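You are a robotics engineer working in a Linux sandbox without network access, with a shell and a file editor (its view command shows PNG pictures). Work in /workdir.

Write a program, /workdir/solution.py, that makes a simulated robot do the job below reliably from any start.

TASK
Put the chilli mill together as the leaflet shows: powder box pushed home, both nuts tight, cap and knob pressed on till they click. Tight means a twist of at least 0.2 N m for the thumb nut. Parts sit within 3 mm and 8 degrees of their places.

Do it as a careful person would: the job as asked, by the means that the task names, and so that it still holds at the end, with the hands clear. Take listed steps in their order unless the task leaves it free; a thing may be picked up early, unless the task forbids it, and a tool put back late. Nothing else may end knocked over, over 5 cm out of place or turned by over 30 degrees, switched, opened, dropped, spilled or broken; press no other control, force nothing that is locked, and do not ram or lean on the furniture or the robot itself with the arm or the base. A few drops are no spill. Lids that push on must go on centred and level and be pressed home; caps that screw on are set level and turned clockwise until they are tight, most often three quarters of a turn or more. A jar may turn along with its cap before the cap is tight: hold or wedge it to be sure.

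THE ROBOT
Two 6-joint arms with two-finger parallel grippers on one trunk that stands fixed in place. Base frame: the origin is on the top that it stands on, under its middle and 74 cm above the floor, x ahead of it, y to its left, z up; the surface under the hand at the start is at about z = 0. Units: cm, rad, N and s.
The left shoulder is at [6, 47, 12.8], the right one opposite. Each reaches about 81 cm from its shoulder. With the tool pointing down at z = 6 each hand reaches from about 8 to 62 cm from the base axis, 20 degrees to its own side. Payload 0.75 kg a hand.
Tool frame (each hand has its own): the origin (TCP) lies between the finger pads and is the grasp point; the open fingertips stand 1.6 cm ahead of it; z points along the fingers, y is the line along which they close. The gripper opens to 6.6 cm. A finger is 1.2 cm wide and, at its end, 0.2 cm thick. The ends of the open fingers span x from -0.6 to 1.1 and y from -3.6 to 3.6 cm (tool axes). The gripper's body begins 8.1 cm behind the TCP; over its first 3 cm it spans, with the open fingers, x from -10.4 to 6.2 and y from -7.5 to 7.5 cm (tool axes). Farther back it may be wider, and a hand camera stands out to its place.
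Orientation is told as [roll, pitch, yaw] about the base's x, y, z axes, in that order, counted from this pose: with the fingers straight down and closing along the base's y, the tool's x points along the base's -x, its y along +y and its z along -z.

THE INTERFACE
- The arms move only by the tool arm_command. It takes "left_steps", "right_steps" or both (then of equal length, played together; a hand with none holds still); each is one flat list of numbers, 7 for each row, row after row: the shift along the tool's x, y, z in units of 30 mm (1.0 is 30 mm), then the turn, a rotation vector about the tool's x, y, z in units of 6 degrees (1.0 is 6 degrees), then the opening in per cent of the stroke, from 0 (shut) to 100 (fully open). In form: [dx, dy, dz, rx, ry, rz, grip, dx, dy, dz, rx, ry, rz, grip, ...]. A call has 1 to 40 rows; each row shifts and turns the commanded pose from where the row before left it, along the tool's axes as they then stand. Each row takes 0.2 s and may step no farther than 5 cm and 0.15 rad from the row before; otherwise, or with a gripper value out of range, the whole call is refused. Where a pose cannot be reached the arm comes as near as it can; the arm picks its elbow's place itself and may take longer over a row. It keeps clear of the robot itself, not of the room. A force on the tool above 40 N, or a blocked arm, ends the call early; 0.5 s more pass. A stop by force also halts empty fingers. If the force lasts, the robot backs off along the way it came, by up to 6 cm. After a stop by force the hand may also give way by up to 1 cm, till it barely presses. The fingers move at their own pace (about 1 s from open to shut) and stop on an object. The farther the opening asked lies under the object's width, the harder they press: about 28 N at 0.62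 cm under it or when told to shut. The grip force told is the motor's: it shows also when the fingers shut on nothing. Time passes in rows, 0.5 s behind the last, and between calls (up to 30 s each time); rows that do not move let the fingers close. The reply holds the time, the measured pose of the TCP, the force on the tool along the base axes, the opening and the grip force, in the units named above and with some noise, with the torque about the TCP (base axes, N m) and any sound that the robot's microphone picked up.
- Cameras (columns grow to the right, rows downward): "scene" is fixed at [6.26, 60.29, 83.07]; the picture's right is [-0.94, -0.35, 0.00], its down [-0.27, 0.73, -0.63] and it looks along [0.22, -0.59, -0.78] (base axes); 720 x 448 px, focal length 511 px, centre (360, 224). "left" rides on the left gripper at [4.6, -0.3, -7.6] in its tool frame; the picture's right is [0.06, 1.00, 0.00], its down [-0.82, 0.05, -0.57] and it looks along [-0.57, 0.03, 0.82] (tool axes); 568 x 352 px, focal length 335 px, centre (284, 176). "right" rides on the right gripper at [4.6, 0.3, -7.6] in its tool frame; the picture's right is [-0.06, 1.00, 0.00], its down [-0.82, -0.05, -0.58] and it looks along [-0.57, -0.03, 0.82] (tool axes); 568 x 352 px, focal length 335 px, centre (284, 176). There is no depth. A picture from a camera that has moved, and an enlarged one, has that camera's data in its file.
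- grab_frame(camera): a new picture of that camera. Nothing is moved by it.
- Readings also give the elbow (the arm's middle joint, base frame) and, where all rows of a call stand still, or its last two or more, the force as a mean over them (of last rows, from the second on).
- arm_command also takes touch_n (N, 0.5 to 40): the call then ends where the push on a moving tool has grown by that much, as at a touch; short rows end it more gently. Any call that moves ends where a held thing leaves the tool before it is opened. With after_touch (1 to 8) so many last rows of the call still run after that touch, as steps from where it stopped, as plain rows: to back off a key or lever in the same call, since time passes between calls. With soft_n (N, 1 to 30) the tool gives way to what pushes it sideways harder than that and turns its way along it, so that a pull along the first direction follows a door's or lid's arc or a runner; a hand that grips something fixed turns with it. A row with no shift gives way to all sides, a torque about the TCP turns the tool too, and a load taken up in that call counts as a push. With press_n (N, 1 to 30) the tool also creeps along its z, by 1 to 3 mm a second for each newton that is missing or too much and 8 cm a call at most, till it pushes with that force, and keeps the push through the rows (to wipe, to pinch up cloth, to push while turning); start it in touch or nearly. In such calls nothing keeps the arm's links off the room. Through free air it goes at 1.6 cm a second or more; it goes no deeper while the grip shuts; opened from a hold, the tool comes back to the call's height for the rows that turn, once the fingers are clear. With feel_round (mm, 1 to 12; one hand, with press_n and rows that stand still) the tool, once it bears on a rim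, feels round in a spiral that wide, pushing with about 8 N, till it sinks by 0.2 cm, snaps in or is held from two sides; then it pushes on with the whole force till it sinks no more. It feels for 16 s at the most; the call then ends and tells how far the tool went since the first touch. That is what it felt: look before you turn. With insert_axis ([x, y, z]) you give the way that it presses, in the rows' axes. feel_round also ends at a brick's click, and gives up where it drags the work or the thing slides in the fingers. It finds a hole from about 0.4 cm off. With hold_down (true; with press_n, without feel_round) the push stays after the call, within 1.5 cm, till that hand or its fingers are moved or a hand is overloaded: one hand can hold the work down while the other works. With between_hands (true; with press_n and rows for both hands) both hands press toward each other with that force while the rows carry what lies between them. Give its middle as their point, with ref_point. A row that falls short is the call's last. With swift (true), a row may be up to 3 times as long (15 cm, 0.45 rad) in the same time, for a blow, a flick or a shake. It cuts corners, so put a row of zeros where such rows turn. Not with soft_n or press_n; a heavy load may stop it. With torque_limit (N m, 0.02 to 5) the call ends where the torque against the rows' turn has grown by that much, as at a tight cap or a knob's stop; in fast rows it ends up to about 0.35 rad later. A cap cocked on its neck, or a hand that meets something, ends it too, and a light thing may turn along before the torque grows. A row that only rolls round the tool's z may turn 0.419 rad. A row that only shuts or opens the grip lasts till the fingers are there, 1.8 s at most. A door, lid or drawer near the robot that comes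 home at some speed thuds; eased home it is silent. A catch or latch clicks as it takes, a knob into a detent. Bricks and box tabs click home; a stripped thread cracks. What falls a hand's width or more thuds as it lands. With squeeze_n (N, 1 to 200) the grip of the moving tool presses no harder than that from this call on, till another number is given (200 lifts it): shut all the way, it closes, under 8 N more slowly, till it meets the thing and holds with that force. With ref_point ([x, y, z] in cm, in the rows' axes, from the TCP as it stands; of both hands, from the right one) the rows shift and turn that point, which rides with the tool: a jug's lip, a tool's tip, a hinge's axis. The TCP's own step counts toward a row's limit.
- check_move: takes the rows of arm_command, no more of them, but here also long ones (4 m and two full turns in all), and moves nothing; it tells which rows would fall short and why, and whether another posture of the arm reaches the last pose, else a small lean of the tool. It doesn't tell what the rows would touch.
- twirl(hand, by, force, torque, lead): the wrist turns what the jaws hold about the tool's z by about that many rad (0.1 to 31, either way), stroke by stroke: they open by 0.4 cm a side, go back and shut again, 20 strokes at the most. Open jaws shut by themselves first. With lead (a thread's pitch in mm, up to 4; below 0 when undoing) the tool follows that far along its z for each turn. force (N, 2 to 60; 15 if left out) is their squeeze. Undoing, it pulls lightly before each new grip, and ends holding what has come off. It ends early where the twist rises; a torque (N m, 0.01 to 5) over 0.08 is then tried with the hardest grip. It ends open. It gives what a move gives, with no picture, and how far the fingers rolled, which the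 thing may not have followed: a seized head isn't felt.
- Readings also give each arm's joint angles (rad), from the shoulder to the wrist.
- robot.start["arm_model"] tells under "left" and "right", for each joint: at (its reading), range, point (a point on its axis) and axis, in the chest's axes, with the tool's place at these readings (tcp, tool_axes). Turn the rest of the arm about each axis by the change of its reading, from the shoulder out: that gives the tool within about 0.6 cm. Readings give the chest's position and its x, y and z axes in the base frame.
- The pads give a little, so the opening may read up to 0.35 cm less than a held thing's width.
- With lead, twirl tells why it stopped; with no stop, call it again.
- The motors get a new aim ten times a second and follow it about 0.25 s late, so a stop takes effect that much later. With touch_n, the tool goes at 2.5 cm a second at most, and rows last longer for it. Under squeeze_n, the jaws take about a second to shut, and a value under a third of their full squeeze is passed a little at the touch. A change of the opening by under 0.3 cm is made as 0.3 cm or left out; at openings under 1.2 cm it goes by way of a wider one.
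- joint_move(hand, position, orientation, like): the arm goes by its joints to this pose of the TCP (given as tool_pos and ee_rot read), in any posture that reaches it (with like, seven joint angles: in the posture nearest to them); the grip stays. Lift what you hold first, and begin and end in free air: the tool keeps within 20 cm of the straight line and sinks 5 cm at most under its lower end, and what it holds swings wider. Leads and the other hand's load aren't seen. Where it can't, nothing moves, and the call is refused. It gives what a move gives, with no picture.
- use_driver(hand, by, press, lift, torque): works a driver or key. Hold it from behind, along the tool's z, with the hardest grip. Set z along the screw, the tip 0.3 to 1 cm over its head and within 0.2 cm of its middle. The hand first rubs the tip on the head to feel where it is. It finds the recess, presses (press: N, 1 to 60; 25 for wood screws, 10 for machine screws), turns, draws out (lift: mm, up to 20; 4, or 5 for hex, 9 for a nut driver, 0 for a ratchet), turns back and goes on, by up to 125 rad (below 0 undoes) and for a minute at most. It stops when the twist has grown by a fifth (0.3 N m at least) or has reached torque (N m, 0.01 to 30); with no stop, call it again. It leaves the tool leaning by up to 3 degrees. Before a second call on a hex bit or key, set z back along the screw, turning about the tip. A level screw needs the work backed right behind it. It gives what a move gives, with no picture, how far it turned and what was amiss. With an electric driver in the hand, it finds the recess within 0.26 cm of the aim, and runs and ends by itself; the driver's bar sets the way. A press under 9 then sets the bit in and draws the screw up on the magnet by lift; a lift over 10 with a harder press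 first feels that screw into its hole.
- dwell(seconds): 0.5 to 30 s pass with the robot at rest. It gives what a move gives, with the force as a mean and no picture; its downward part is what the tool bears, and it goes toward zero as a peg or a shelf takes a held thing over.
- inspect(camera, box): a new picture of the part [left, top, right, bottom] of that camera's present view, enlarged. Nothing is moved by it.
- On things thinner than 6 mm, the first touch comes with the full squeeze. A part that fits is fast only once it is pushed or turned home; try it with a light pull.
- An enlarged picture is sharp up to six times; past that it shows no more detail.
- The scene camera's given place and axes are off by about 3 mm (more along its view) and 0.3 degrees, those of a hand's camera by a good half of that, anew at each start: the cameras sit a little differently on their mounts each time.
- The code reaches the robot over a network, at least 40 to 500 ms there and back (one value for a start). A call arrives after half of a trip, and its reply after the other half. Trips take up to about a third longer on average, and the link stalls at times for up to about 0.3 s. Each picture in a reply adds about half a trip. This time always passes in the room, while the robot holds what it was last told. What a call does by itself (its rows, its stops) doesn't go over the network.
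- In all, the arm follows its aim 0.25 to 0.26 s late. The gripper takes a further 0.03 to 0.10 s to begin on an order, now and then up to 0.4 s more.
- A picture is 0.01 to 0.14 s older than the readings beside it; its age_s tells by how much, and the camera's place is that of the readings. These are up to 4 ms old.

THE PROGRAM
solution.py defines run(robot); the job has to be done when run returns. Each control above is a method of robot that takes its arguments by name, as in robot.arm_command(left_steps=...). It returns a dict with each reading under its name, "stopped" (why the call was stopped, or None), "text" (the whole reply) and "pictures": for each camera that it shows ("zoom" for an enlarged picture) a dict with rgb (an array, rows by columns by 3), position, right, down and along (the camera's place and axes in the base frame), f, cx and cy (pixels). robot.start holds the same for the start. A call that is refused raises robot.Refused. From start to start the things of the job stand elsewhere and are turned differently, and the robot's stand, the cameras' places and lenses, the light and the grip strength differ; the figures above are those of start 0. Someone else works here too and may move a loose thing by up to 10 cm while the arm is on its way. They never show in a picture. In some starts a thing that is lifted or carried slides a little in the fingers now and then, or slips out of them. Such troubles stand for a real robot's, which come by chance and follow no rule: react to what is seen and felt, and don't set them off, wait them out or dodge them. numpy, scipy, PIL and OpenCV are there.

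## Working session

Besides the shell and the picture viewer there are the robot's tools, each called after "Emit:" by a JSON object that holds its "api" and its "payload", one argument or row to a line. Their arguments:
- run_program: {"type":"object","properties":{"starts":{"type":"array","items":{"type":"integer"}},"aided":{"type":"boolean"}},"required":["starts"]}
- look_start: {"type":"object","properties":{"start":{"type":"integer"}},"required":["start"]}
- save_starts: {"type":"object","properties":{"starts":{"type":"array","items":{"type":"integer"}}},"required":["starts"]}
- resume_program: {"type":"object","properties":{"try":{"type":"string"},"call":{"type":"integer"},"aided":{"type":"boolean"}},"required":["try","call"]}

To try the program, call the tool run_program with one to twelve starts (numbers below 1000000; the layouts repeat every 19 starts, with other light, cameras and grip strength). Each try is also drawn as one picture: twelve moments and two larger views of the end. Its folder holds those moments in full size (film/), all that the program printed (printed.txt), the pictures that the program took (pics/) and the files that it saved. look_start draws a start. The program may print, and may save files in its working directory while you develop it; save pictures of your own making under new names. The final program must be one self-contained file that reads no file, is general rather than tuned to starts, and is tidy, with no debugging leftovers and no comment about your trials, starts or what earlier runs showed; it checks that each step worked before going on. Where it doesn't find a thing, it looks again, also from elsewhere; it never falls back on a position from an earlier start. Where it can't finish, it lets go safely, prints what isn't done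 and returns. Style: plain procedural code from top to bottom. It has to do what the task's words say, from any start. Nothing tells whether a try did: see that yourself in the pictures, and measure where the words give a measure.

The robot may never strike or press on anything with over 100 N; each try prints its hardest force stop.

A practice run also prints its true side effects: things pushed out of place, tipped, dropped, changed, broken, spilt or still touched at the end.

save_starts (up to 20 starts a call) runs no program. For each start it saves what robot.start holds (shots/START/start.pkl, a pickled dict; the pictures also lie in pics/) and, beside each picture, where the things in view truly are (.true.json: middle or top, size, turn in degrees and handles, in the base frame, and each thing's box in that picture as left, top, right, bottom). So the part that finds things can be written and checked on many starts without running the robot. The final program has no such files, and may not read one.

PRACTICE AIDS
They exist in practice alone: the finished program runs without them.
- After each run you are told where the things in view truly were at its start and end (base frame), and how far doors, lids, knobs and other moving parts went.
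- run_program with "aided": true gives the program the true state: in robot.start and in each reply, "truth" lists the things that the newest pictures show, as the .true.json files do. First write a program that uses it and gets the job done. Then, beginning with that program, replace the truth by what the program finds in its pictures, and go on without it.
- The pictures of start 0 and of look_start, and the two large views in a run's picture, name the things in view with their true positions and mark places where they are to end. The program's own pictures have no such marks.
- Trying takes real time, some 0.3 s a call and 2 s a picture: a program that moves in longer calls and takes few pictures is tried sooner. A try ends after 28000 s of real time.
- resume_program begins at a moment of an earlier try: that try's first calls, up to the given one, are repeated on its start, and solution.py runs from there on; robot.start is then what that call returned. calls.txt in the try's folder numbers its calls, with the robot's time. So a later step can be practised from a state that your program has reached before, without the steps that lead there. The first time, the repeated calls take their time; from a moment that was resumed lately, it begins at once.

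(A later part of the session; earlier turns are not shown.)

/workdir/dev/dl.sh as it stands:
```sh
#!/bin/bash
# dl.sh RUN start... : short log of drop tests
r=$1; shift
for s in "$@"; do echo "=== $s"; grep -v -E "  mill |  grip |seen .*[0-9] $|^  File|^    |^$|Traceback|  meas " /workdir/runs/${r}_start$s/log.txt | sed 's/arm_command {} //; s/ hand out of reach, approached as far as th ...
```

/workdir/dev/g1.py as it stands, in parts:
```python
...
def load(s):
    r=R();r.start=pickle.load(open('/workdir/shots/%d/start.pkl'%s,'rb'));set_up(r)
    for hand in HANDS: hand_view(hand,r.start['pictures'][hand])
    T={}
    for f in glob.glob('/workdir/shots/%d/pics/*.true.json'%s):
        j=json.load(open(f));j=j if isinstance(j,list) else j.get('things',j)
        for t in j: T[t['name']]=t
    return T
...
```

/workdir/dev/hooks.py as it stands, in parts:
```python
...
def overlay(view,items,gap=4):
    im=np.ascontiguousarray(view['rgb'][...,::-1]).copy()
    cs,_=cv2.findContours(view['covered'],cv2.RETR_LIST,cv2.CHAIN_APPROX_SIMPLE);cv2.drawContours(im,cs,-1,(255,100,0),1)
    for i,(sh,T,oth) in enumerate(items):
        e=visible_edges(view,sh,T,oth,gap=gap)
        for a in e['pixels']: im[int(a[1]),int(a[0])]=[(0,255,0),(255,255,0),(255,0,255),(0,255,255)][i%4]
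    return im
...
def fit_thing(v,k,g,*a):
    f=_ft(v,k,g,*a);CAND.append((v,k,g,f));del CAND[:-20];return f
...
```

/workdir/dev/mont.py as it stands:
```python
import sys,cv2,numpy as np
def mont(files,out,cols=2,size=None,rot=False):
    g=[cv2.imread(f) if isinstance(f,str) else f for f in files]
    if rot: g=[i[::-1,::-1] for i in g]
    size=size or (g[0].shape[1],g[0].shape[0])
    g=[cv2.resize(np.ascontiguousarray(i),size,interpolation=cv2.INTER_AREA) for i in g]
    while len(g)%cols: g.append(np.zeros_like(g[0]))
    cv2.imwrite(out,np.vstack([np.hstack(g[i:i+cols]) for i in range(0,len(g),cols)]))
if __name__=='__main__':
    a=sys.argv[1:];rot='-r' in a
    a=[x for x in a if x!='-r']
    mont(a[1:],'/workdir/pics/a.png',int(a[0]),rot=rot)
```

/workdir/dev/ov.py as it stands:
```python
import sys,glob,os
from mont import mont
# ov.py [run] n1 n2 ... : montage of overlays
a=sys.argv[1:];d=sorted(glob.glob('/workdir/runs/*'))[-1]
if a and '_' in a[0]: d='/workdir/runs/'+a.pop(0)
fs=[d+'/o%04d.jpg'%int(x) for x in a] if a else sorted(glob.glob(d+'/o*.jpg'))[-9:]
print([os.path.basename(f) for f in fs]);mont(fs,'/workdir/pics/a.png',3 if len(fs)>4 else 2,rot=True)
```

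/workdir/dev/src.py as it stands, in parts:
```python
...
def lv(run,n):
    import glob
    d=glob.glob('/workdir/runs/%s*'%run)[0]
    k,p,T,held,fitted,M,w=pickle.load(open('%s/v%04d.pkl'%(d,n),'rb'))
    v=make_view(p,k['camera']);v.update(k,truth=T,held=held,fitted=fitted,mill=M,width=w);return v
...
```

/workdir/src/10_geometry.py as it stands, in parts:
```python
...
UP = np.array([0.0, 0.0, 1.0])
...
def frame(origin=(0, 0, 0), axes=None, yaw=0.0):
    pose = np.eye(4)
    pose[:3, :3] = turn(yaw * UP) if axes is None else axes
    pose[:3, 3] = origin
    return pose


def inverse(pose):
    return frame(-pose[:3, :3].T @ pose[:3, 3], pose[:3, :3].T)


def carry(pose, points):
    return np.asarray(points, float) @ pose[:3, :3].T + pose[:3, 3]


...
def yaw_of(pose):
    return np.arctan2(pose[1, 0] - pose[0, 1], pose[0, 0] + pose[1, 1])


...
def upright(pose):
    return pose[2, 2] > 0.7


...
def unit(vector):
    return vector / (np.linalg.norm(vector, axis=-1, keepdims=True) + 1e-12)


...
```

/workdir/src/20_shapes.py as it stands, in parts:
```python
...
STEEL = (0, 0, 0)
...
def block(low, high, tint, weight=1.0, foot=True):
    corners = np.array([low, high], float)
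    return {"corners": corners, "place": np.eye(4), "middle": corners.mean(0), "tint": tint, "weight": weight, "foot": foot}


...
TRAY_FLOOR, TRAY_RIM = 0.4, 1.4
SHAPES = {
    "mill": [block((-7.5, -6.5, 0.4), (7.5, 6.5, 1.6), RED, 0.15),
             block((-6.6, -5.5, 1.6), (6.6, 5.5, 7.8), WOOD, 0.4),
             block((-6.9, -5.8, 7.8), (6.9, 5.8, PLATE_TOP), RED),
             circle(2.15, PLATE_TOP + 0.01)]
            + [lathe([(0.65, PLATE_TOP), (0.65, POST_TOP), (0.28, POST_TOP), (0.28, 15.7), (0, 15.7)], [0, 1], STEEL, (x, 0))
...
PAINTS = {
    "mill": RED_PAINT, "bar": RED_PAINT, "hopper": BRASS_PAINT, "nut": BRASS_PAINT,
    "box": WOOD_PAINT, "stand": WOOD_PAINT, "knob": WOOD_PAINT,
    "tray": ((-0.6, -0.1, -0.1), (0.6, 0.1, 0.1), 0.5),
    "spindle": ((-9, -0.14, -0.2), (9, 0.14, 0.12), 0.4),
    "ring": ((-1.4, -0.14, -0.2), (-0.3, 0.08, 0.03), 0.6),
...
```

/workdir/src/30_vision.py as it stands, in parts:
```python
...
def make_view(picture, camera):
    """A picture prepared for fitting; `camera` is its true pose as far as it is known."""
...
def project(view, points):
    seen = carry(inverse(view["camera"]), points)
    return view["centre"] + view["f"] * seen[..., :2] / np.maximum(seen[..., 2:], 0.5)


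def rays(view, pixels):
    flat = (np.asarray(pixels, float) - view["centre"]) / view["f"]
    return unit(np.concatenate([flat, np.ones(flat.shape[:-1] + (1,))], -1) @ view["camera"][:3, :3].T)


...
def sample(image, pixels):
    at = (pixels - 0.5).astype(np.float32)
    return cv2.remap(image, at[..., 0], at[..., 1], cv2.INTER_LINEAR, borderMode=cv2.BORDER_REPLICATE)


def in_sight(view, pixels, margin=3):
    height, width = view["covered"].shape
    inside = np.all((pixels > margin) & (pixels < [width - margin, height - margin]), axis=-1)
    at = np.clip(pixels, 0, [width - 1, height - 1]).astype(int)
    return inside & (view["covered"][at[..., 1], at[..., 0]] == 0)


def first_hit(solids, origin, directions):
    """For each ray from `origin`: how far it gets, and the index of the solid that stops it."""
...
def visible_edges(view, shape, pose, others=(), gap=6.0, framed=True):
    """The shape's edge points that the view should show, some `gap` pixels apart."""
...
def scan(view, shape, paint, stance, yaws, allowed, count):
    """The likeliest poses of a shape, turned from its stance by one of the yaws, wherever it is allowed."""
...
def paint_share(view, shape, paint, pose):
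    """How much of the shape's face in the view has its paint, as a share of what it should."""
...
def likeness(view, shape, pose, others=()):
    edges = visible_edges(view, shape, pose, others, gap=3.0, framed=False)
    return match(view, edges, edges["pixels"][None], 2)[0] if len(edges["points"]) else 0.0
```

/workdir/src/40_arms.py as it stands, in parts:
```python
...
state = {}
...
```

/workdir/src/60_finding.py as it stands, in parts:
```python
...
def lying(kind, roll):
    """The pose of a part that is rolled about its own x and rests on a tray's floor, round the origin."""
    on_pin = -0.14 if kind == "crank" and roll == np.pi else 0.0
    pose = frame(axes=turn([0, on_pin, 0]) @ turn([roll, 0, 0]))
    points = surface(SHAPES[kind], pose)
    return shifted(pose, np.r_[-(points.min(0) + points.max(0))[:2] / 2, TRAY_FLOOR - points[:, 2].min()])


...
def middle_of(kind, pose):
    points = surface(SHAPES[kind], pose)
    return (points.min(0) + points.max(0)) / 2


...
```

```bash
cd /workdir && W=140 dev/dl.sh 055 1 | head -60
```

```text
=== 1
  35    53    ! ['stopped in row 5 (left hand): the arm was blocked; cp is now the measured one'] 'stopped in row 5 (left hand): the arm was
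  47    65    ! arm_command {'touch_n': 8} ["stopped in row 6 (left hand): force changed by as much as was asked; cp now lies on the row's l
  72    99     seen cap (25.68 -35.86 0.39 y-0.0 t0.0) 0.30 NOT THERE
  72    99   grasp cap 1.8 None shut 0.00 short 0.00
  74   102   spot cap (25.3 -36.1 0.4 roll 0.00 xyaw 0) 0.0:0.62 1.6:0.58 ([24.4, -36.1, 1.4], -89.0, 0)
  77   105   spot cap None 0.0:0.35 1.6:0.37 ([24.4, -36.1, 1.4], -89.0, 0)
  79   108   spot cap (49.1 -7.5 1.3 roll 1.57 xyaw -0) 0.0:0.28 1.6:0.71 ([24.4, -36.1, 1.4], -89.0, 0)
  82   110   spot cap None  ([24.4, -36.1, 1.4], -89.0, 0)
  84   113   spot cap None  ([24.4, -36.1, 1.4], -89.0, 0)
  86   116   spot cap (49.3 -10.3 1.3 roll 1.57 xyaw -30) 0.0:0.38 1.6:0.53 ([24.4, -36.1, 1.4], -89.0, 0)
  89   118   spot cap None  ([24.4, -36.1, 1.4], -89.0, 0)
  91   122   spot cap (25.1 -36.2 0.5 roll -0.00 xyaw -0) 0.0:0.91 1.6:0.77 ([24.4, -36.1, 1.4], -89.0, 0)
  94   123   spot cap None 0.0:0.37 1.6:0.33 ([24.4, -36.1, 1.4], -89.0, 0)
  96   126   spot cap None  ([24.4, -36.1, 1.4], -89.0, 0)
  98   129   spot cap (28.4 0.0 1.3 roll 1.57 xyaw -152) 0.0:0.99 1.6:1.23 ([24.4, -36.1, 1.4], -89.0, 0)
 101   131   spot cap (29.5 -0.8 1.4 roll 1.54 xyaw 89) 0.0:0.70 1.6:0.82 ([24.4, -36.1, 1.4], -89.0, 0)
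 101   131   LAY cap (29.5 -0.8 1.4 roll 1.54 xyaw 89) inf 4.6 60.8 4.0 314.6 149.1 150.5
 103   136     seen cap (28.46 -0.23 1.39 y90.0 t87.6) 0.00 NOT THERE
 103   136   grasp cap 1.8 None shut 0.00 short 0.00
 105   140   spot cap (25.8 -36.6 0.4 roll -0.00 xyaw 0) 0.0:0.54 1.6:0.52 ([24.4, -36.1, 1.4], -89.0, 0)
 108   142   spot cap None 0.0:0.44 1.6:0.33 ([24.4, -36.1, 1.4], -89.0, 0)
 110   145   spot cap (49.2 -5.5 1.3 roll 1.57 xyaw 0) 0.0:0.29 1.6:0.58 ([24.4, -36.1, 1.4], -89.0, 0)
 113   148   spot cap None  ([24.4, -36.1, 1.4], -89.0, 0)
 115   151   spot cap None  ([24.4, -36.1, 1.4], -89.0, 0)
 117   153   spot cap (49.8 -10.9 1.2 roll 1.57 xyaw -90) 0.0:0.56 1.6:0.73 ([24.4, -36.1, 1.4], -89.0, 0)
 120   156   spot cap None  ([24.4, -36.1, 1.4], -89.0, 0)
 122   160   spot cap (25.3 -36.2 0.4 roll 0.00 xyaw -0) 0.0:0.89 1.6:0.72 ([24.4, -36.1, 1.4], -89.0, 0)
 125   161   spot cap None 0.0:0.41 1.6:0.33 ([24.4, -36.1, 1.4], -89.0, 0)
 127   164   spot cap None  ([24.4, -36.1, 1.4], -89.0, 0)
 129   167   spot cap (28.7 2.1 1.3 roll 1.57 xyaw -31) 0.0:0.94 1.6:1.05 ([24.4, -36.1, 1.4], -89.0, 0)
 132   169   spot cap (29.3 -1.3 0.4 roll -0.00 xyaw 0) 0.0:0.86 1.6:0.83 ([24.4, -36.1, 1.4], -89.0, 0)
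 134   173     seen cap (29.70 -1.34 0.48 y0.0 t0.0) 0.00 NOT THERE
 134   173   grasp cap 1.8 None shut 0.00 short 0.00
 136   177   spot cap (48.8 -11.3 1.3 roll 1.57 xyaw -0) 0.0:0.58 1.6:0.97 ([24.4, -36.1, 1.4], -89.0, 0)
 139   180   spot cap None  ([24.4, -36.1, 1.4], -89.0, 0)
 141   182   spot cap (49.1 -7.5 1.3 roll 1.57 xyaw -0) 0.0:0.50 1.6:1.11 ([24.4, -36.1, 1.4], -89.0, 0)
 144   184   spot cap None  ([24.4, -36.1, 1.4], -89.0, 0)
 146   187   spot cap None  ([24.4, -36.1, 1.4], -89.0, 0)
 148   190   spot cap None 0.0:0.31 1.6:0.19 ([24.4, -36.1, 1.4], -89.0, 0)
 150   192   spot cap (25.2 -36.2 0.4 roll -0.00 xyaw 0) 0.0:0.96 1.6:0.86 ([24.4, -36.1, 1.4], -89.0, 0)
 153   194   spot cap None 0.0:0.42 1.6:0.32 ([24.4, -36.1, 1.4], -89.0, 0)
 155   197   spot cap None  ([24.4, -36.1, 1.4], -89.0, 0)
 157   200   spot cap (28.7 2.0 1.3 roll 1.57 xyaw -32) 0.0:0.95 1.6:1.08 ([24.4, -36.1, 1.4], -89.0, 0)
 160   202   spot cap (29.4 -1.2 0.4 roll -0.00 xyaw -0) 0.0:0.97 1.6:0.81 ([24.4, -36.1, 1.4], -89.0, 0)
 162   206     seen cap (28.76 -0.93 0.41 y0.0 t0.1) 0.00 NOT THERE
 162   206   grasp cap 1.8 None shut 0.00 short 0.00
 164   210   spot cap (25.1 -35.6 1.3 roll 1.58 xyaw -59) 0.0:0.46 1.6:0.59 ([24.4, -36.1, 1.4], -89.0, 0)
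 167   212   spot cap None 0.0:0.36 1.6:0.41 ([24.4, -36.1, 1.4], -89.0, 0)
 169   215   spot cap None 0.0:0.23 1.6:0.39 ([24.4, -36.1, 1.4], -89.0, 0)
 171   218   spot cap None  ([24.4, -36.1, 1.4], -89.0, 0)
 173   221   spot cap (48.9 -7.7 1.3 roll 1.57 xyaw 0) 0.0:0.37 1.6:0.54 ([24.4, -36.1, 1.4], -89.0, 0)
 176   224   spot cap None  ([24.4, -36.1, 1.4], -89.0, 0)
 178   227   spot cap (25.2 -36.2 0.4 roll -0.00 xyaw 0) 0.0:0.88 1.6:0.74 ([24.4, -36.1, 1.4], -89.0, 0)
 181   228   spot cap (25.1 -36.1 0.5 roll -0.00 xyaw -0) 0.0:0.58 1.6:0.34 ([24.4, -36.1, 1.4], -89.0, 0)
 185   234     seen cap (25.69 -35.86 0.50 y-0.0 t0.1) 0.36 NOT THERE
 185   234   grasp cap 1.8 None shut 0.00 short 0.00
 187   238   spot cap (49.1 -18.0 0.4 roll 0.00 xyaw 0) 0.0:0.79 1.6:0.64 ([24.4, -36.1, 1.4], -89.0, 0)
 190   240   spot cap None  ([24.4, -36.1, 1.4], -89.0, 0)
 192   242   spot cap None 0.0:0.16 1.6:0.45 ([24.4, -36.1, 1.4], -89.0, 0)
```

```bash
cd /workdir/dev && python3 ov.py 055_start1 72 74 77 91 94 98 101 141 185
```

```text
['o0072.jpg', 'o0074.jpg', 'o0077.jpg', 'o0091.jpg', 'o0094.jpg', 'o0098.jpg', 'o0101.jpg', 'o0141.jpg', 'o0185.jpg']
```

View /workdir/pics/a.png

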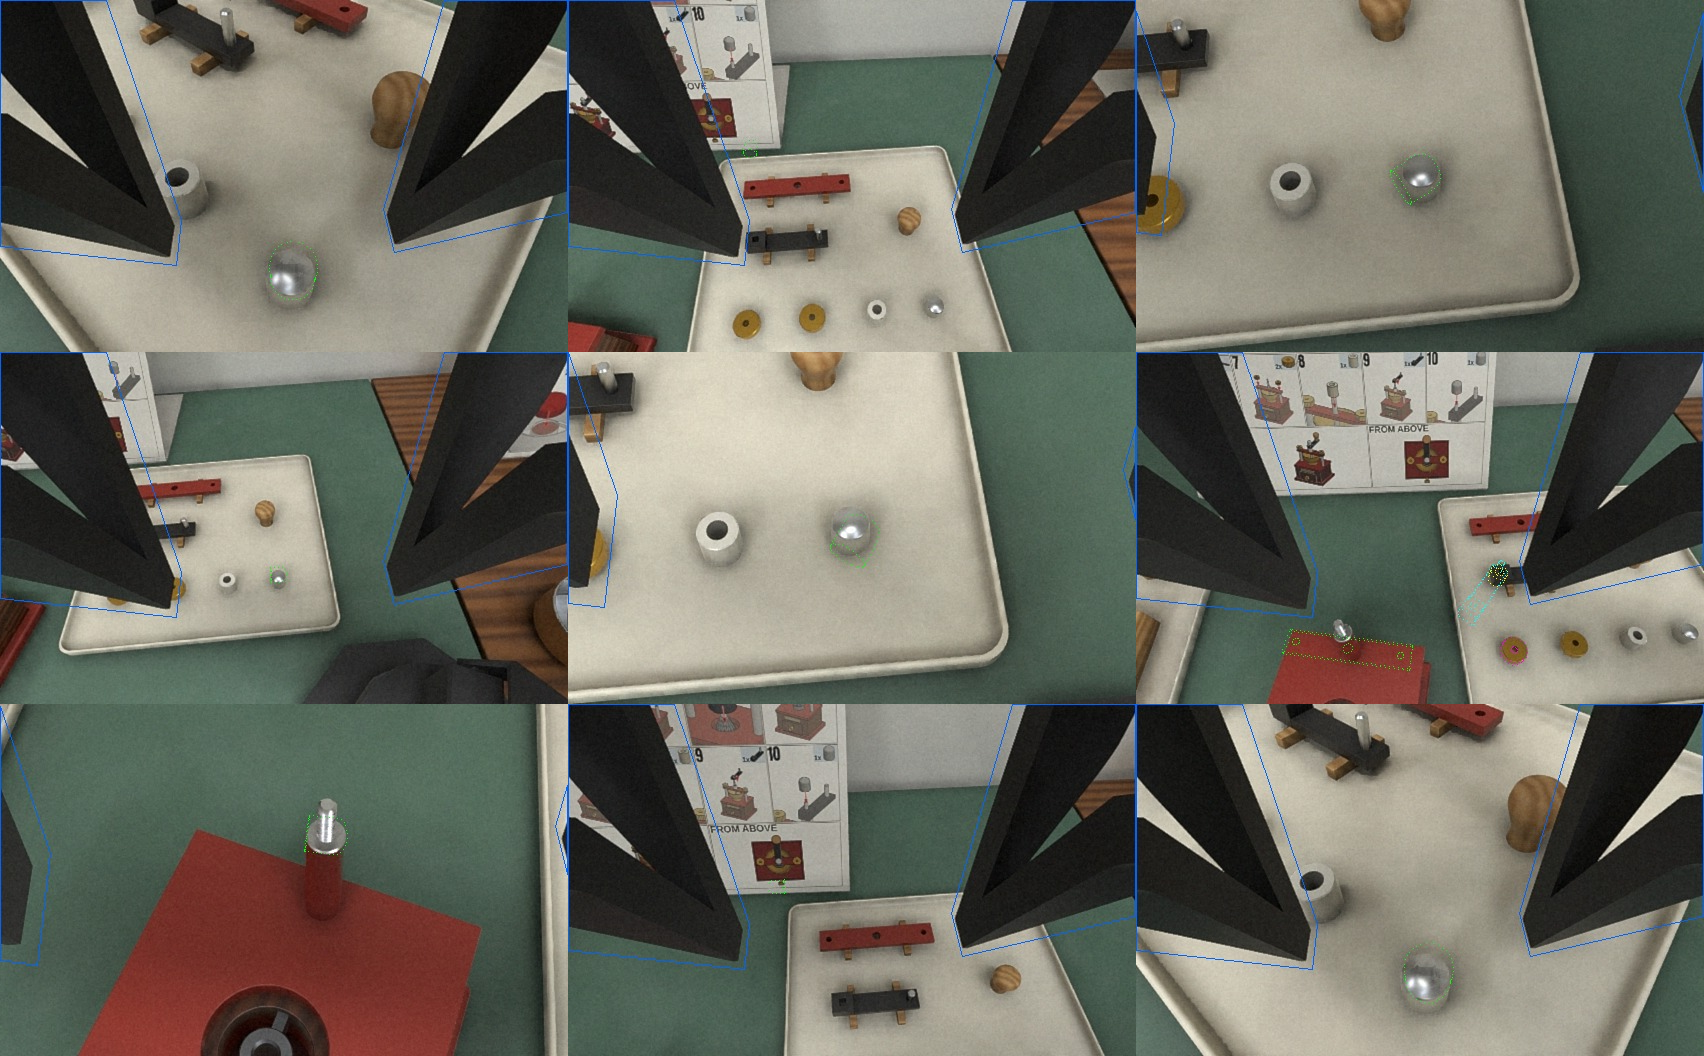

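```bash
cd /workdir && for d in runs/*; do n=$(ls $d/v*.pkl 2>/dev/null | wc -l); [ $n -gt 0 ] && echo -n "$(basename $d):$n "; done; echo; df -h /workdir | tail -1; ls shots | tr '\n' ' '; ls dev | tr '\n' ' '
```

```text
013_start26:29 013_start29:32 014_start29:4 015_start29:7 016_start29:6 017_start29:1 018_start29:4 019_start29:11 020_start29:7 021_start29:11 022_start29:9 023_start29:7 024_start29:10 025_start29:24 026_start29:27 027_start29:8 028_start29:24 029_start29:2 030_start29:7 031_start29:14 032_start29:14 033_start29:12 034_start29:6 035_start29:8 036_start29:2 037_start29:5 038_start29:24 039_start29:14 040_start29:72 041_start29:10 044_start19:105 044_start26:129 044_start29:133 045_start19:2 046_start29:15 047_start29:60 048_start29:49 049_start0:146 049_start1:11 049_start13:195 049_start14:75 049_start15:11 049_start18:11 049_start2:11 049_start3:11 049_start4:191 049_start6:98 049_start8:93 049_start9:11 051_start29:63 052_start0:95 052_start1:237 052_start11:141 052_start12:66 052_start14:264 052_start15:197 052_start17:199 052_start18:63 052_start2:94 052_start3:200 052_start5:66 052_start7:106 053_start11:65 054_start0:31 054_start1:30 054_start2:72 054_start3:71 054_start4:93 054_start5:39 055_start0:131 055_start1:421 055_start2:64 055_start3:101 055_start4:63 055_start5:150 
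/dev/vda        252G  7.3G   74G   9% /
0 1 10 11 12 13 14 15 16 17 18 2 3 4 5 6 7 8 9 a5.py a6.py a7.py an1.py an2.pkl an2.py an3.py an4.py basic.py d1.py dl.sh e1.py e2.py e3.py e4.py ed.py edges0.py f1.py f2.py f3.py f4.py f5.py f6.py g1.py g2.py g3.py g4.py g5.py g6.py g7.py hooks.py k1.py k2.py k3.py k4.py kin.py last.sh lay.py lib0.py m2.py m_mill.py m_parts.py meas.py mont.py none.py ov.py s1.py s2.py s3.py s4.py s5.py src.py sum.sh t1.py t2.py t3.py v1.py 
```

```bash
cd /workdir/dev && cat > k5.py <<'EOF'
from src import *
import os,random,time
kind=sys.argv[1];name={'cap':'domed cap','spacer':'white spacer'}[kind]
def ring_stats(v,sh,paint,P):
    e=visible_edges(v,sh,P,framed=False)['pixels']
    lo,hi=e.min(0),e.max(0);m=(lo+hi)/2;h=(hi-lo)/2*1.9
    px=np.stack(np.meshgrid(*np.linspace(m-h,m+h,48).T),-1).reshape(-1,2);px=px[in_sight(v,px)]
    hit=lambda px:first_hit(sh,carry(inverse(P),v['camera'][:3,3]),rays(v,px)@P[:3,:3])[1]
    ins=hit(px)>=0;near=hit(m+(px-m)/1.25)>=0
    c,r=px.astype(int).T;t=v['tones'][r,c]-v['white']
    return t[ins].astype(np.float16),t[~near].astype(np.float16)
out=[]
random.seed(1)
for d in sorted(glob.glob('/workdir/runs/0[45]*')):
    fs=sorted(glob.glob(d+'/v*.pkl'))
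    if len(fs)<28: continue
    run=os.path.basename(d);got=[]
    for f in fs:
        k,p,T,held,fitted,M,w=pickle.load(open(f,'rb'))
        if k['hand']!='right' or held or name not in T or kind in fitted or T[name]['centre'][2]>2.5 or not k['white'].any(): continue
        vv={'camera':k['camera'],'f':p['f'],'centre':np.array([p['cx'],p['cy']]),'covered':k['covered']}
        if not in_sight(vv,project(vv,np.array([T[name]['centre']])),15)[0] or k['camera'][2,2]>-0.5: continue
        got.append((int(f[-8:-4]),round(p['f']/k['camera'][2,3]/6)))
    pick=[]
    for s in set(g[1] for g in got):
        c=[g[0] for g in got if g[1]==s];pick+=random.sample(c,min(len(c),2 if run[:3]<'055' else 4))
    for n in pick:
        k,p,T,held,fitted,M,w=pickle.load(open('%s/v%04d.pkl'%(d,n),'rb'))
        v=make_view(p,k['camera']);v.update(k);state['mean']=np.zeros(27);state['mean'][24:]=*M[:2,3],yaw_of(M)
        t=T[name];C=np.array(t['centre'])
        cands=[]
        for st,yaws in ((frame(TRAY_FLOOR*UP),[0]),(lying(kind,np.pi/2),np.arange(12)*np.pi/6)):
            for al,cnt in ((clear_of_mill,3),(lambda s:np.linalg.norm((s-C)[:,:2],axis=1)<1.6,1)):
                try: cands+=[(g,cnt) for g in scan(v,SHAPES[kind],PAINTS[kind],st,yaws,al,cnt)]
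                except Exception as ex: pass
        for g,cnt in cands:
            f=fit_thing(v,kind,g,.55,.3);P=f['pose']
            if f['count']==0: continue
            out.append(dict(run=run,n=n,scale=v['f']/v['camera'][2,3],P=P,up=upright(P),tup=t['tilt']<30,off=np.linalg.norm((middle_of(kind,P)-C)[:2]),share=f['share'],count=f['count'],like=likeness(v,SHAPES[kind],P),paint=paint_share(v,SHAPES[kind],PAINTS[kind],P),st=ring_stats(v,SHAPES[kind],PAINTS[kind],P),mill=M,eye=v['camera'][:3,3]))
    print(run,len(pick),len(out),flush=True)
pickle.dump(out,open('/tmp/k5_%s.pkl'%kind,'wb'))
EOF
export OMP_NUM_THREADS=1 OPENBLAS_NUM_THREADS=1; (python3 k5.py cap > /tmp/k5c.log 2>&1 &) ; timeout 570 python3 k5.py spacer > /tmp/k5s.log 2>&1; tail -3 /tmp/k5c.log /tmp/k5s.log
```

```text
tail: option used in invalid context -- 3
```

```bash
cd /workdir/dev && tail -n 2 /tmp/k5c.log; tail -n 2 /tmp/k5s.log; ls -la /tmp/k5_*
```

```text
055_start4 1 1105
055_start5 4 1136
055_start4 2 1182
055_start5 6 1230
-rw-r--r-- 1 agent agent 13629014 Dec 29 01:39 /tmp/k5_cap.pkl
-rw-r--r-- 1 agent agent 14339380 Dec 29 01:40 /tmp/k5_spacer.pkl
```

```bash
cd /workdir/dev && cat > k6.py <<'EOF'
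from src import *
kind=sys.argv[1];D=pickle.load(open('/tmp/k5_%s.pkl'%kind,'rb'))
def q(x): return np.percentile(x,[0,3,10,25,50,75,90,97,100]).round(2) if len(x) else None
box=[block((-8,-7,0),(8,7,20),STEEL)]
for d in D:
    i,o=[a.astype(float) for a in d['st']];d['ok']=len(i)>100 and len(o)>100
    if not d['ok']: continue
    g=np.median(o,0);d['g']=g;d['i']=i-g;d['o']=o-g
    P=PAINTS[kind];inp=lambda t:np.all((t>P[0])&(t<P[1]),1).mean()
    d['pin'],d['pout']=inp(i),inp(o)
    d['old']=(d['like']+d['share'])*d['paint']
    d['blue']=-np.mean(d['i'][:,2]);d['hi']=np.percentile(d['i'][:,0],97);d['dark']=-np.percentile(d['i'][:,0],4);d['med']=np.median(d['i'][:,0])
    d['plain']=np.mean(np.all(np.abs(d['o'])<(.25,.06,.06),1))
    M=d['mill'];d['hid']=first_hit(box,carry(inverse(M),d['eye']),unit(d['P'][None,:3,3]-d['eye'])@M[:3,:3])[1][0]>=0
D=[d for d in D if d['ok']]
best={}
for d in D:
    if d['off']<1.5 and d['up']==d['tup']:
        k=d['run'],d['n']
        if k not in best or d['old']>best[k]['old']: best[k]=d
T=list(best.values());F=[d for d in D if d['off']>2.5 and not d['hid']]
if __name__=='__main__':
  for tag,S in (('true up far',[d for d in T if d['up'] and d['scale']<14]),('true up near',[d for d in T if d['up'] and d['scale']>=14]),('true lying',[d for d in T if not d['up']]),('false old>.4',[d for d in F if d['old']>.4])):
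    print(tag,len(S))
    for k in ('old','like','share','pin','pout','blue','hi','dark','med','plain'): print('   %6s'%k,q([d[k] for d in S]))
EOF
python3 k6.py cap
```

```text
true up far 78
      old [0.3  0.4  0.53 0.6  0.78 0.91 1.09 1.19 1.27]
     like [0.13 0.14 0.17 0.2  0.28 0.34 0.43 0.48 0.52]
    share [0.22 0.3  0.33 0.4  0.49 0.6  0.67 0.71 0.76]
      pin [0.05 0.13 0.17 0.19 0.21 0.25 0.27 0.3  0.33]
     pout [0.   0.   0.   0.   0.   0.   0.   0.   0.07]
     blue [-0.    0.02  0.03  0.03  0.03  0.04  0.05  0.05  0.05]
       hi [-0.06  0.19  0.24  0.27  0.31  0.35  0.4   0.43  0.45]
     dark [0.2  0.21 0.27 0.32 0.35 0.38 0.41 0.42 0.42]
      med [-0.29 -0.28 -0.24 -0.23 -0.19 -0.14 -0.08 -0.07 -0.06]
    plain [0.9  0.91 0.96 0.99 1.   1.   1.   1.   1.  ]
true up near 57
      old [0.16 0.44 0.54 0.72 0.86 1.07 1.11 1.19 1.23]
     like [0.15 0.18 0.22 0.27 0.35 0.38 0.42 0.46 0.49]
    share [0.18 0.29 0.31 0.43 0.6  0.7  0.71 0.75 0.78]
      pin [0.   0.08 0.12 0.14 0.17 0.21 0.24 0.27 0.28]
     pout [0. 0. 0. 0. 0. 0. 0. 0. 0.]
     blue [-0.01 -0.    0.01  0.03  0.04  0.05  0.05  0.05  0.06]
       hi [-0.03  0.27  0.31  0.34  0.42  0.47  0.55  0.57  0.58]
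     dark [0.21 0.23 0.26 0.32 0.35 0.43 0.5  0.58 0.7 ]
      med [-0.31 -0.27 -0.23 -0.2  -0.17 -0.1  -0.07 -0.06 -0.06]
    plain [0.7  0.81 0.97 0.97 0.99 1.   1.   1.   1.  ]
true lying 16
      old [0.21 0.21 0.3  0.43 0.65 0.87 0.94 0.95 0.95]
     like [0.13 0.14 0.18 0.22 0.28 0.32 0.37 0.39 0.39]
    share [0.25 0.28 0.35 0.42 0.52 0.54 0.58 0.59 0.59]
      pin [0.04 0.04 0.05 0.06 0.19 0.25 0.31 0.32 0.32]
     pout [0. 0. 0. 0. 0. 0. 0. 0. 0.]
     blue [-0.    0.01  0.02  0.02  0.03  0.04  0.05  0.05  0.05]
       hi [-0.02 -0.02 -0.01  0.02  0.35  0.47  0.51  0.54  0.55]
     dark [0.23 0.25 0.28 0.29 0.42 0.46 0.5  0.74 0.91]
      med [-0.3  -0.3  -0.29 -0.22 -0.13 -0.09 -0.08 -0.06 -0.05]
    plain [0.92 0.95 0.98 0.98 0.99 0.99 1.   1.   1.  ]
false old>.4 72
      old [0.4  0.42 0.44 0.54 0.72 0.99 1.14 1.21 1.22]
     like [0.16 0.2  0.28 0.33 0.38 0.46 0.52 0.6  0.74]
    share [0.29 0.4  0.41 0.47 0.55 0.66 0.73 0.75 0.8 ]
      pin [0.04 0.04 0.05 0.05 0.16 0.26 0.37 0.4  0.43]
     pout [0.   0.   0.   0.   0.01 0.06 0.1  0.11 0.13]
     blue [-0.03  0.01  0.02  0.03  0.04  0.05  0.07  0.07  0.07]
       hi [-0.01  0.1   0.15  0.3   0.76  0.88  0.96  1.    1.01]
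     dark [-0.67 -0.62 -0.55 -0.42  0.03  0.95  1.12  1.19  1.26]
      med [-1.08 -1.05 -1.03 -0.26  0.66  0.8   0.86  0.88  0.91]
    plain [0.   0.   0.   0.   0.53 0.65 1.   1.   1.  ]
```

```bash
cd /workdir/dev && python3 k6.py spacer; cat > k7.py <<'EOF'
from k6 import *
def new(d): return d['old']*d['plain']
print('true',[q([new(d) for d in T if d['up']==u and (d['scale']<14)==f]) for u,f in((1,1),(1,0),(0,1),(0,0))])
line=lambda d:print(d['run'],d['n'],'s%.0f'%d['scale'],d['P'][:3,3],'up' if d['up'] else 'ly','off%.1f old%.2f plain%.2f pin%.2f dark%.2f hi%.2f'%(d['off'],d['old'],d['plain'],d['pin'],d['dark'],d['hi']),d['g'])
for d in sorted(T,key=new)[:8]: line(d)
print('false');seen=set();ims=[]
for d in sorted(F,key=lambda d:-new(d)):
    k=(d['run'],round(d['P'][0,3]/4),round(d['P'][1,3]/4))
    if k in seen: continue
    seen.add(k);line(d)
    v=lv(d['run'],d['n']);c=project(v,middle_of(kind,d['P'])).astype(int);im=overlay(v,[(SHAPES[kind],d['P'])]);w=int(5*d['scale'])
    ims.append(cv2.resize(cv2.getRectSubPix(im,(2*w,2*w),(float(c[0]),float(c[1]))),(200,200)))
    if len(seen)>=16: break
for d in sorted(T,key=new)[:8]:
    v=lv(d['run'],d['n']);c=project(v,middle_of(kind,d['P'])).astype(int);im=overlay(v,[(SHAPES[kind],d['P'])]);w=int(3*d['scale'])
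    ims.append(cv2.resize(cv2.getRectSubPix(im,(2*w,2*w),(float(c[0]),float(c[1]))),(200,200)))
mont(ims,'/workdir/pics/a.png',8,rot=True)
EOF
python3 k7.py cap
```

```text
true up far 73
      old [1.01 1.16 1.28 1.39 1.54 1.61 1.64 1.67 1.71]
     like [0.49 0.68 0.76 0.84 0.91 0.94 0.96 0.98 0.99]
    share [0.41 0.45 0.5  0.54 0.62 0.67 0.7  0.72 0.75]
      pin [0.5  0.59 0.74 0.82 0.84 0.86 0.88 0.9  0.92]
     pout [0.99 1.   1.   1.   1.   1.   1.   1.   1.  ]
     blue [-0.01  0.    0.01  0.01  0.01  0.02  0.02  0.03  0.03]
       hi [0.15 0.15 0.17 0.19 0.21 0.25 0.29 0.35 0.37]
     dark [0.55 0.64 0.71 0.77 0.83 0.89 0.96 1.08 1.12]
      med [-0.3  -0.21 -0.11  0.    0.05  0.09  0.12  0.22  0.22]
    plain [0.97 0.99 1.   1.   1.   1.   1.   1.   1.  ]
true up near 45
      old [1.18 1.28 1.34 1.45 1.57 1.65 1.7  1.8  1.83]
     like [0.55 0.58 0.73 0.8  0.87 0.9  0.94 0.97 0.97]
    share [0.55 0.57 0.61 0.66 0.71 0.76 0.78 0.83 0.89]
      pin [0.56 0.61 0.71 0.77 0.79 0.8  0.82 0.84 0.85]
     pout [0.69 0.71 0.9  0.98 1.   1.   1.   1.   1.  ]
     blue [-0.04 -0.03 -0.    0.01  0.01  0.02  0.02  0.02  0.02]
       hi [0.11 0.12 0.15 0.17 0.2  0.25 0.31 0.38 0.39]
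     dark [0.83 0.84 0.89 0.94 1.   1.08 1.15 1.21 1.22]
      med [-0.37 -0.33 -0.15 -0.05  0.05  0.1   0.16  0.24  0.27]
    plain [0.73 0.75 0.89 0.97 0.99 1.   1.   1.   1.  ]
true lying 16
      old [0.39 0.4  0.42 0.52 0.7  0.79 0.96 1.16 1.25]
     like [0.15 0.17 0.2  0.28 0.37 0.41 0.5  0.58 0.6 ]
    share [0.22 0.22 0.22 0.26 0.3  0.41 0.47 0.57 0.65]
      pin [0.61 0.63 0.73 0.89 0.97 1.   1.   1.   1.  ]
     pout [0.93 0.94 0.96 1.   1.   1.   1.   1.   1.  ]
     blue [-0.04 -0.03 -0.02 -0.    0.01  0.02  0.03  0.03  0.03]
       hi [0.14 0.15 0.17 0.19 0.23 0.24 0.27 0.28 0.28]
     dark [0.09 0.1  0.14 0.22 0.39 0.71 0.98 1.13 1.15]
      med [-0.16 -0.13 -0.07 -0.01  0.1   0.12  0.16  0.17  0.17]
    plain [0.87 0.87 0.89 0.96 0.97 0.98 0.99 1.   1.  ]
false old>.4 357
      old [0.4  0.43 0.46 0.55 0.71 0.89 1.12 1.24 1.58]
     like [0.14 0.2  0.24 0.29 0.4  0.48 0.56 0.65 0.95]
    share [0.17 0.21 0.25 0.29 0.36 0.46 0.57 0.68 0.8 ]
      pin [0.18 0.3  0.38 0.48 0.57 0.75 0.88 0.96 1.  ]
     pout [0.18 0.39 0.43 0.62 0.88 0.93 0.97 1.   1.  ]
     blue [-0.2  -0.15 -0.12 -0.11 -0.06  0.    0.02  0.07  0.08]
       hi [-0.11 -0.07 -0.04  0.    0.05  0.18  0.53  0.78  0.88]
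     dark [-0.41 -0.25  0.25  0.52  0.78  0.92  1.05  1.35  1.81]
      med [-0.96 -0.58 -0.37 -0.26 -0.17 -0.01  0.29  0.68  0.73]
    plain [0.01 0.08 0.24 0.6  0.86 0.92 0.96 1.   1.  ]
true [array([0.28, 0.4 , 0.49, 0.6 , 0.78, 0.9 , 1.09, 1.18, 1.25]), array([0.16, 0.44, 0.54, 0.67, 0.85, 1.05, 1.08, 1.15, 1.2 ]), array([0.19, 0.25, 0.38, 0.44, 0.52, 0.87, 0.94, 0.94, 0.94]), array([0.22, 0.25, 0.31, 0.48, 0.69, 0.8 , 0.87, 0.9 , 0.91])]
055_start0 342 s28 [ 29.   -33.88   0.47] up off0.5 old0.16 plain0.99 pin0.00 dark0.55 hi-0.03 [0. 0. 0.]
055_start1 509 s9 [ 29.95 -30.44   1.31] ly off1.1 old0.21 plain0.92 pin0.05 dark0.29 hi0.02 [-0.17  0.    0.  ]
055_start1 396 s22 [ 29.77 -29.66   1.34] ly off0.5 old0.22 plain0.99 pin0.04 dark0.32 hi0.04 [-0.19  0.    0.01]
044_start26 267 s9 [ 29.98 -44.68   0.42] up off1.0 old0.30 plain0.91 pin0.05 dark0.39 hi-0.06 [ 0.16 -0.01 -0.01]
055_start1 232 s22 [ 25.29 -36.34   0.4 ] up off0.9 old0.35 plain0.97 pin0.16 dark0.32 hi0.39 [-0.14 -0.    0.01]
049_start0 280 s9 [ 29.74 -35.46   0.44] up off0.2 old0.36 plain1.00 pin0.22 dark0.35 hi0.29 [-0.  0. -0.]
055_start1 715 s20 [ 30.04 -29.77   1.33] ly off0.8 old0.37 plain0.99 pin0.08 dark0.91 hi0.24 [-0.1  0.  -0. ]
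055_start1 107 s9 [ 24.92 -36.09   0.43] up off0.5 old0.38 plain1.00 pin0.16 dark0.32 hi0.33 [-0.22 -0.    0.01]
false
052_start0 319 s9 [ 28.85 -29.62   1.3 ] ly off5.9 old1.20 plain1.00 pin0.18 dark0.98 hi0.34 [-0.01  0.01  0.  ]
055_start0 52 s9 [ 28.76 -29.71   1.3 ] ly off5.8 old1.17 plain1.00 pin0.34 dark0.73 hi0.31 [0.02 0.01 0.  ]
044_start29 365 s9 [ 24.33 -24.23   0.42] up off5.8 old0.83 plain1.00 pin0.05 dark0.80 hi0.18 [-0.06  0.   -0.  ]
049_start13 14 s9 [ 27.14 -30.69   0.41] up off3.0 old0.75 plain0.99 pin0.16 dark0.44 hi0.36 [-0.17 -0.    0.01]
052_start5 20 s9 [ 48.79 -23.07   1.25] ly off27.9 old1.22 plain0.56 pin0.25 dark-0.36 hi0.78 [-0.73 -0.26  0.01]
055_start5 354 s9 [ 48.91 -23.05   1.26] ly off28.0 old1.22 plain0.56 pin0.27 dark-0.30 hi0.77 [-0.6  -0.26  0.02]
054_start5 20 s9 [ 48.71 -23.09   1.24] ly off27.8 old1.21 plain0.56 pin0.26 dark-0.39 hi0.78 [-0.74 -0.26  0.01]
049_start0 280 s9 [ 29.46 -29.28   0.4 ] up off6.0 old0.55 plain1.00 pin0.04 dark0.74 hi0.35 [-0.04  0.01  0.  ]
049_start6 20 s9 [ 34.73 -15.33   1.33] ly off14.5 old0.63 plain0.78 pin0.06 dark1.14 hi0.12 [-0.2 -0.   0. ]
055_start0 230 s24 [ 26.2  -35.42   1.36] ly off3.5 old0.57 plain0.83 pin0.20 dark0.29 hi0.50 [-0.26  0.01  0.  ]
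055_start3 242 s9 [ 35.59 -31.58   1.29] ly off8.8 old0.67 plain0.65 pin0.05 dark1.17 hi0.09 [-0.09  0.    0.01]
044_start29 365 s9 [ 36.92 -33.85   0.4 ] up off13.5 old0.51 plain0.73 pin0.05 dark1.20 hi-0.01 [-0.15  0.   -0.  ]
049_start6 20 s9 [ 33.21 -14.42   1.33] ly off14.7 old0.43 plain0.81 pin0.05 dark1.15 hi0.08 [-0.19 -0.    0.  ]
055_start3 208 s9 [ 33.99 -30.87   1.33] ly off8.7 old0.47 plain0.69 pin0.05 dark1.12 hi0.15 [-0.15  0.01  0.01]
054_start1 32 s9 [ 48.56 -19.32   1.26] ly off30.0 old0.81 plain0.39 pin0.11 dark-0.01 hi0.75 [-0.84 -0.25  0.03]
052_start1 264 s9 [ 33.97 -24.26   0.32] up off15.2 old0.48 plain0.65 pin0.04 dark1.09 hi0.17 [-0.33  0.01  0.01]Traceback (most recent call last):
  File "/workdir/dev/k7.py", line 11, in <module>
    v=lv(d['run'],d['n']);c=project(v,middle_of(kind,d['P'])).astype(int);im=overlay(v,[(SHAPES[kind],d['P'])]);w=int(5*d['scale'])
  File "/workdir/dev/src.py", line 17, in lv
    k,p,T,held,fitted,M,w=pickle.load(open('%s/v%04d.pkl'%(d,n),'rb'))
                                      ~~~~^^^^^^^^^^^^^^^^^^^^^^^^^^^
FileNotFoundError: [Errno 2] No such file or directory: '/workdir/runs/052_start15/v0264.pkl'
```

View /workdir/pics/a.png

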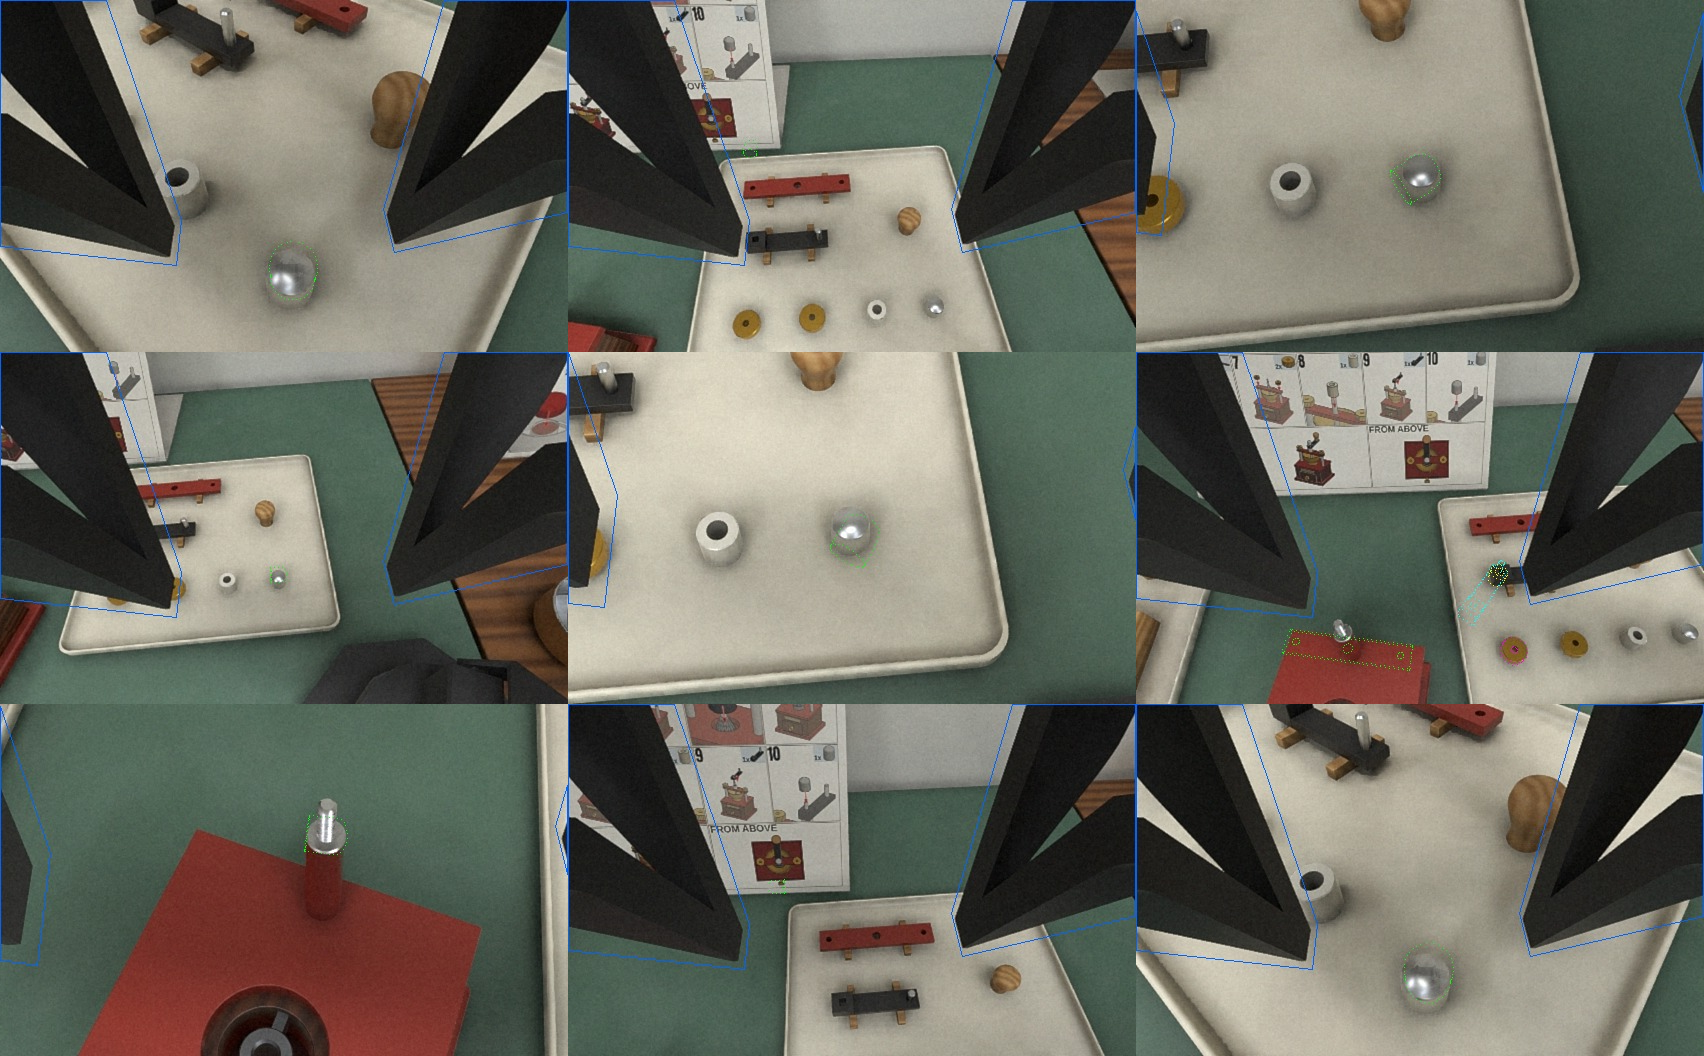

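```bash
cd /workdir/dev && sed -i "s#d=glob.glob('/workdir/runs/%s\*'%run)\[0\]#d=sorted(glob.glob('/workdir/runs/%s*'%run),key=len)[0]#" src.py && python3 k7.py cap >/dev/null && cp ../pics/a.png ../pics/b.png && python3 k7.py spacer && python3 -c "
import cv2,numpy as np
cv2.imwrite('/workdir/pics/a.png',np.vstack([cv2.imread('/workdir/pics/b.png'),cv2.imread('/workdir/pics/a.png')]))"
```

```text
true [array([1.01, 1.16, 1.28, 1.39, 1.52, 1.61, 1.64, 1.67, 1.71]), array([1.04, 1.17, 1.3 , 1.37, 1.52, 1.6 , 1.67, 1.76, 1.8 ]), array([0.66, 0.66, 0.67, 0.69, 0.7 , 0.76, 0.77, 0.77, 0.77]), array([0.35, 0.35, 0.36, 0.41, 0.5 , 0.69, 1.09, 1.19, 1.24])]
055_start0 145 s22 [ 30.98 -26.86   1.34] ly off0.5 old0.39 plain0.90 pin0.96 dark0.26 hi0.23 [-0.14  0.02  0.02]
055_start0 253 s22 [ 30.77 -26.46   1.33] ly off0.5 old0.43 plain0.87 pin0.97 dark0.18 hi0.22 [-0.14  0.02  0.02]
055_start1 896 s20 [ 32.33 -38.27   1.34] ly off0.5 old0.42 plain1.00 pin0.97 dark0.38 hi0.16 [-0.04 -0.01 -0.01]
055_start1 838 s19 [ 31.75 -38.77   1.26] ly off1.1 old0.50 plain0.97 pin0.91 dark0.84 hi0.14 [ 0.1  -0.   -0.01]
055_start0 316 s20 [ 30.82 -26.76   1.39] ly off0.2 old0.53 plain0.97 pin0.83 dark0.69 hi0.23 [ 0.03 -0.   -0.01]
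055_start0 333 s20 [ 30.9  -26.59   1.38] ly off0.4 old0.59 plain0.98 pin0.80 dark0.77 hi0.23 [ 0.05 -0.   -0.01]
055_start0 275 s9 [ 31.49 -26.61   1.34] ly off0.5 old0.68 plain0.97 pin1.00 dark0.09 hi0.18 [0.1  0.01 0.01]
055_start0 278 s9 [ 31.9  -28.11   1.33] ly off0.3 old0.69 plain0.98 pin1.00 dark0.39 hi0.25 [-0.01  0.01  0.01]
false
049_start13 14 s9 [ 26.62 -24.42   0.4 ] up off2.7 old1.58 plain0.99 pin0.74 dark0.90 hi0.20 [-0.18  0.    0.01]
052_start15 14 s9 [ 32.56 -34.61   0.41] up off3.6 old1.36 plain1.00 pin0.83 dark0.87 hi0.17 [ 0.04  0.   -0.  ]
052_start5 14 s9 [ 22.45 -26.82   0.4 ] up off2.7 old1.24 plain1.00 pin0.66 dark0.95 hi0.20 [-0.15  0.01  0.01]
052_start12 14 s9 [ 27.34 -27.67   0.42] up off3.1 old1.22 plain1.00 pin0.73 dark0.81 hi0.15 [-0.  0. -0.]
055_start5 14 s9 [ 22.4  -27.03   0.15] up off2.5 old1.20 plain1.00 pin0.70 dark0.92 hi0.20 [-0.15  0.01  0.01]
054_start5 14 s9 [ 22.31 -26.87   0.4 ] up off2.7 old1.07 plain0.99 pin0.63 dark1.00 hi0.20 [-0.15  0.01  0.01]
055_start3 333 s27 [ 31.6  -21.05   1.34] ly off10.3 old1.12 plain0.92 pin0.56 dark0.62 hi0.09 [-0.09  0.01  0.01]
049_start13 14 s9 [ 27.91 -26.81   1.37] ly off4.2 old1.07 plain0.95 pin0.88 dark0.87 hi0.19 [-0.19  0.    0.01]
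055_start2 53 s9 [ 39.08 -23.43   1.35] ly off15.5 old1.07 plain0.92 pin0.56 dark0.53 hi0.03 [-0.06  0.   -0.  ]
054_start2 190 s27 [ 36.5  -28.28   1.34] ly off10.2 old1.06 plain0.91 pin0.56 dark0.74 hi0.04 [-0.12  0.01  0.01]
054_start4 14 s9 [ 30.14 -36.65   1.33] ly off3.6 old1.15 plain0.83 pin0.92 dark0.75 hi0.20 [ 0.   -0.01 -0.01]
044_start29 14 s9 [ 33.85 -14.1    1.34] ly off14.7 old1.06 plain0.90 pin0.54 dark0.63 hi0.03 [-0.06  0.    0.  ]
054_start3 254 s27 [ 34.02 -21.     1.36] ly off12.2 old1.08 plain0.87 pin0.56 dark0.51 hi0.01 [-0.01  0.01  0.  ]
052_start15 440 s9 [ 39.04 -20.94   1.32] ly off15.7 old1.02 plain0.91 pin0.55 dark0.57 hi0.04 [-0.04  0.   -0.  ]
049_start4 348 s26 [ 44.8  -28.97   1.43] ly off16.3 old1.03 plain0.90 pin0.57 dark0.45 hi0.06 [0.1  0.01 0.02]
055_start4 14 s9 [ 30.21 -36.64   1.33] ly off3.6 old1.13 plain0.82 pin0.90 dark0.79 hi0.24 [-0.04 -0.01 -0.01]
```

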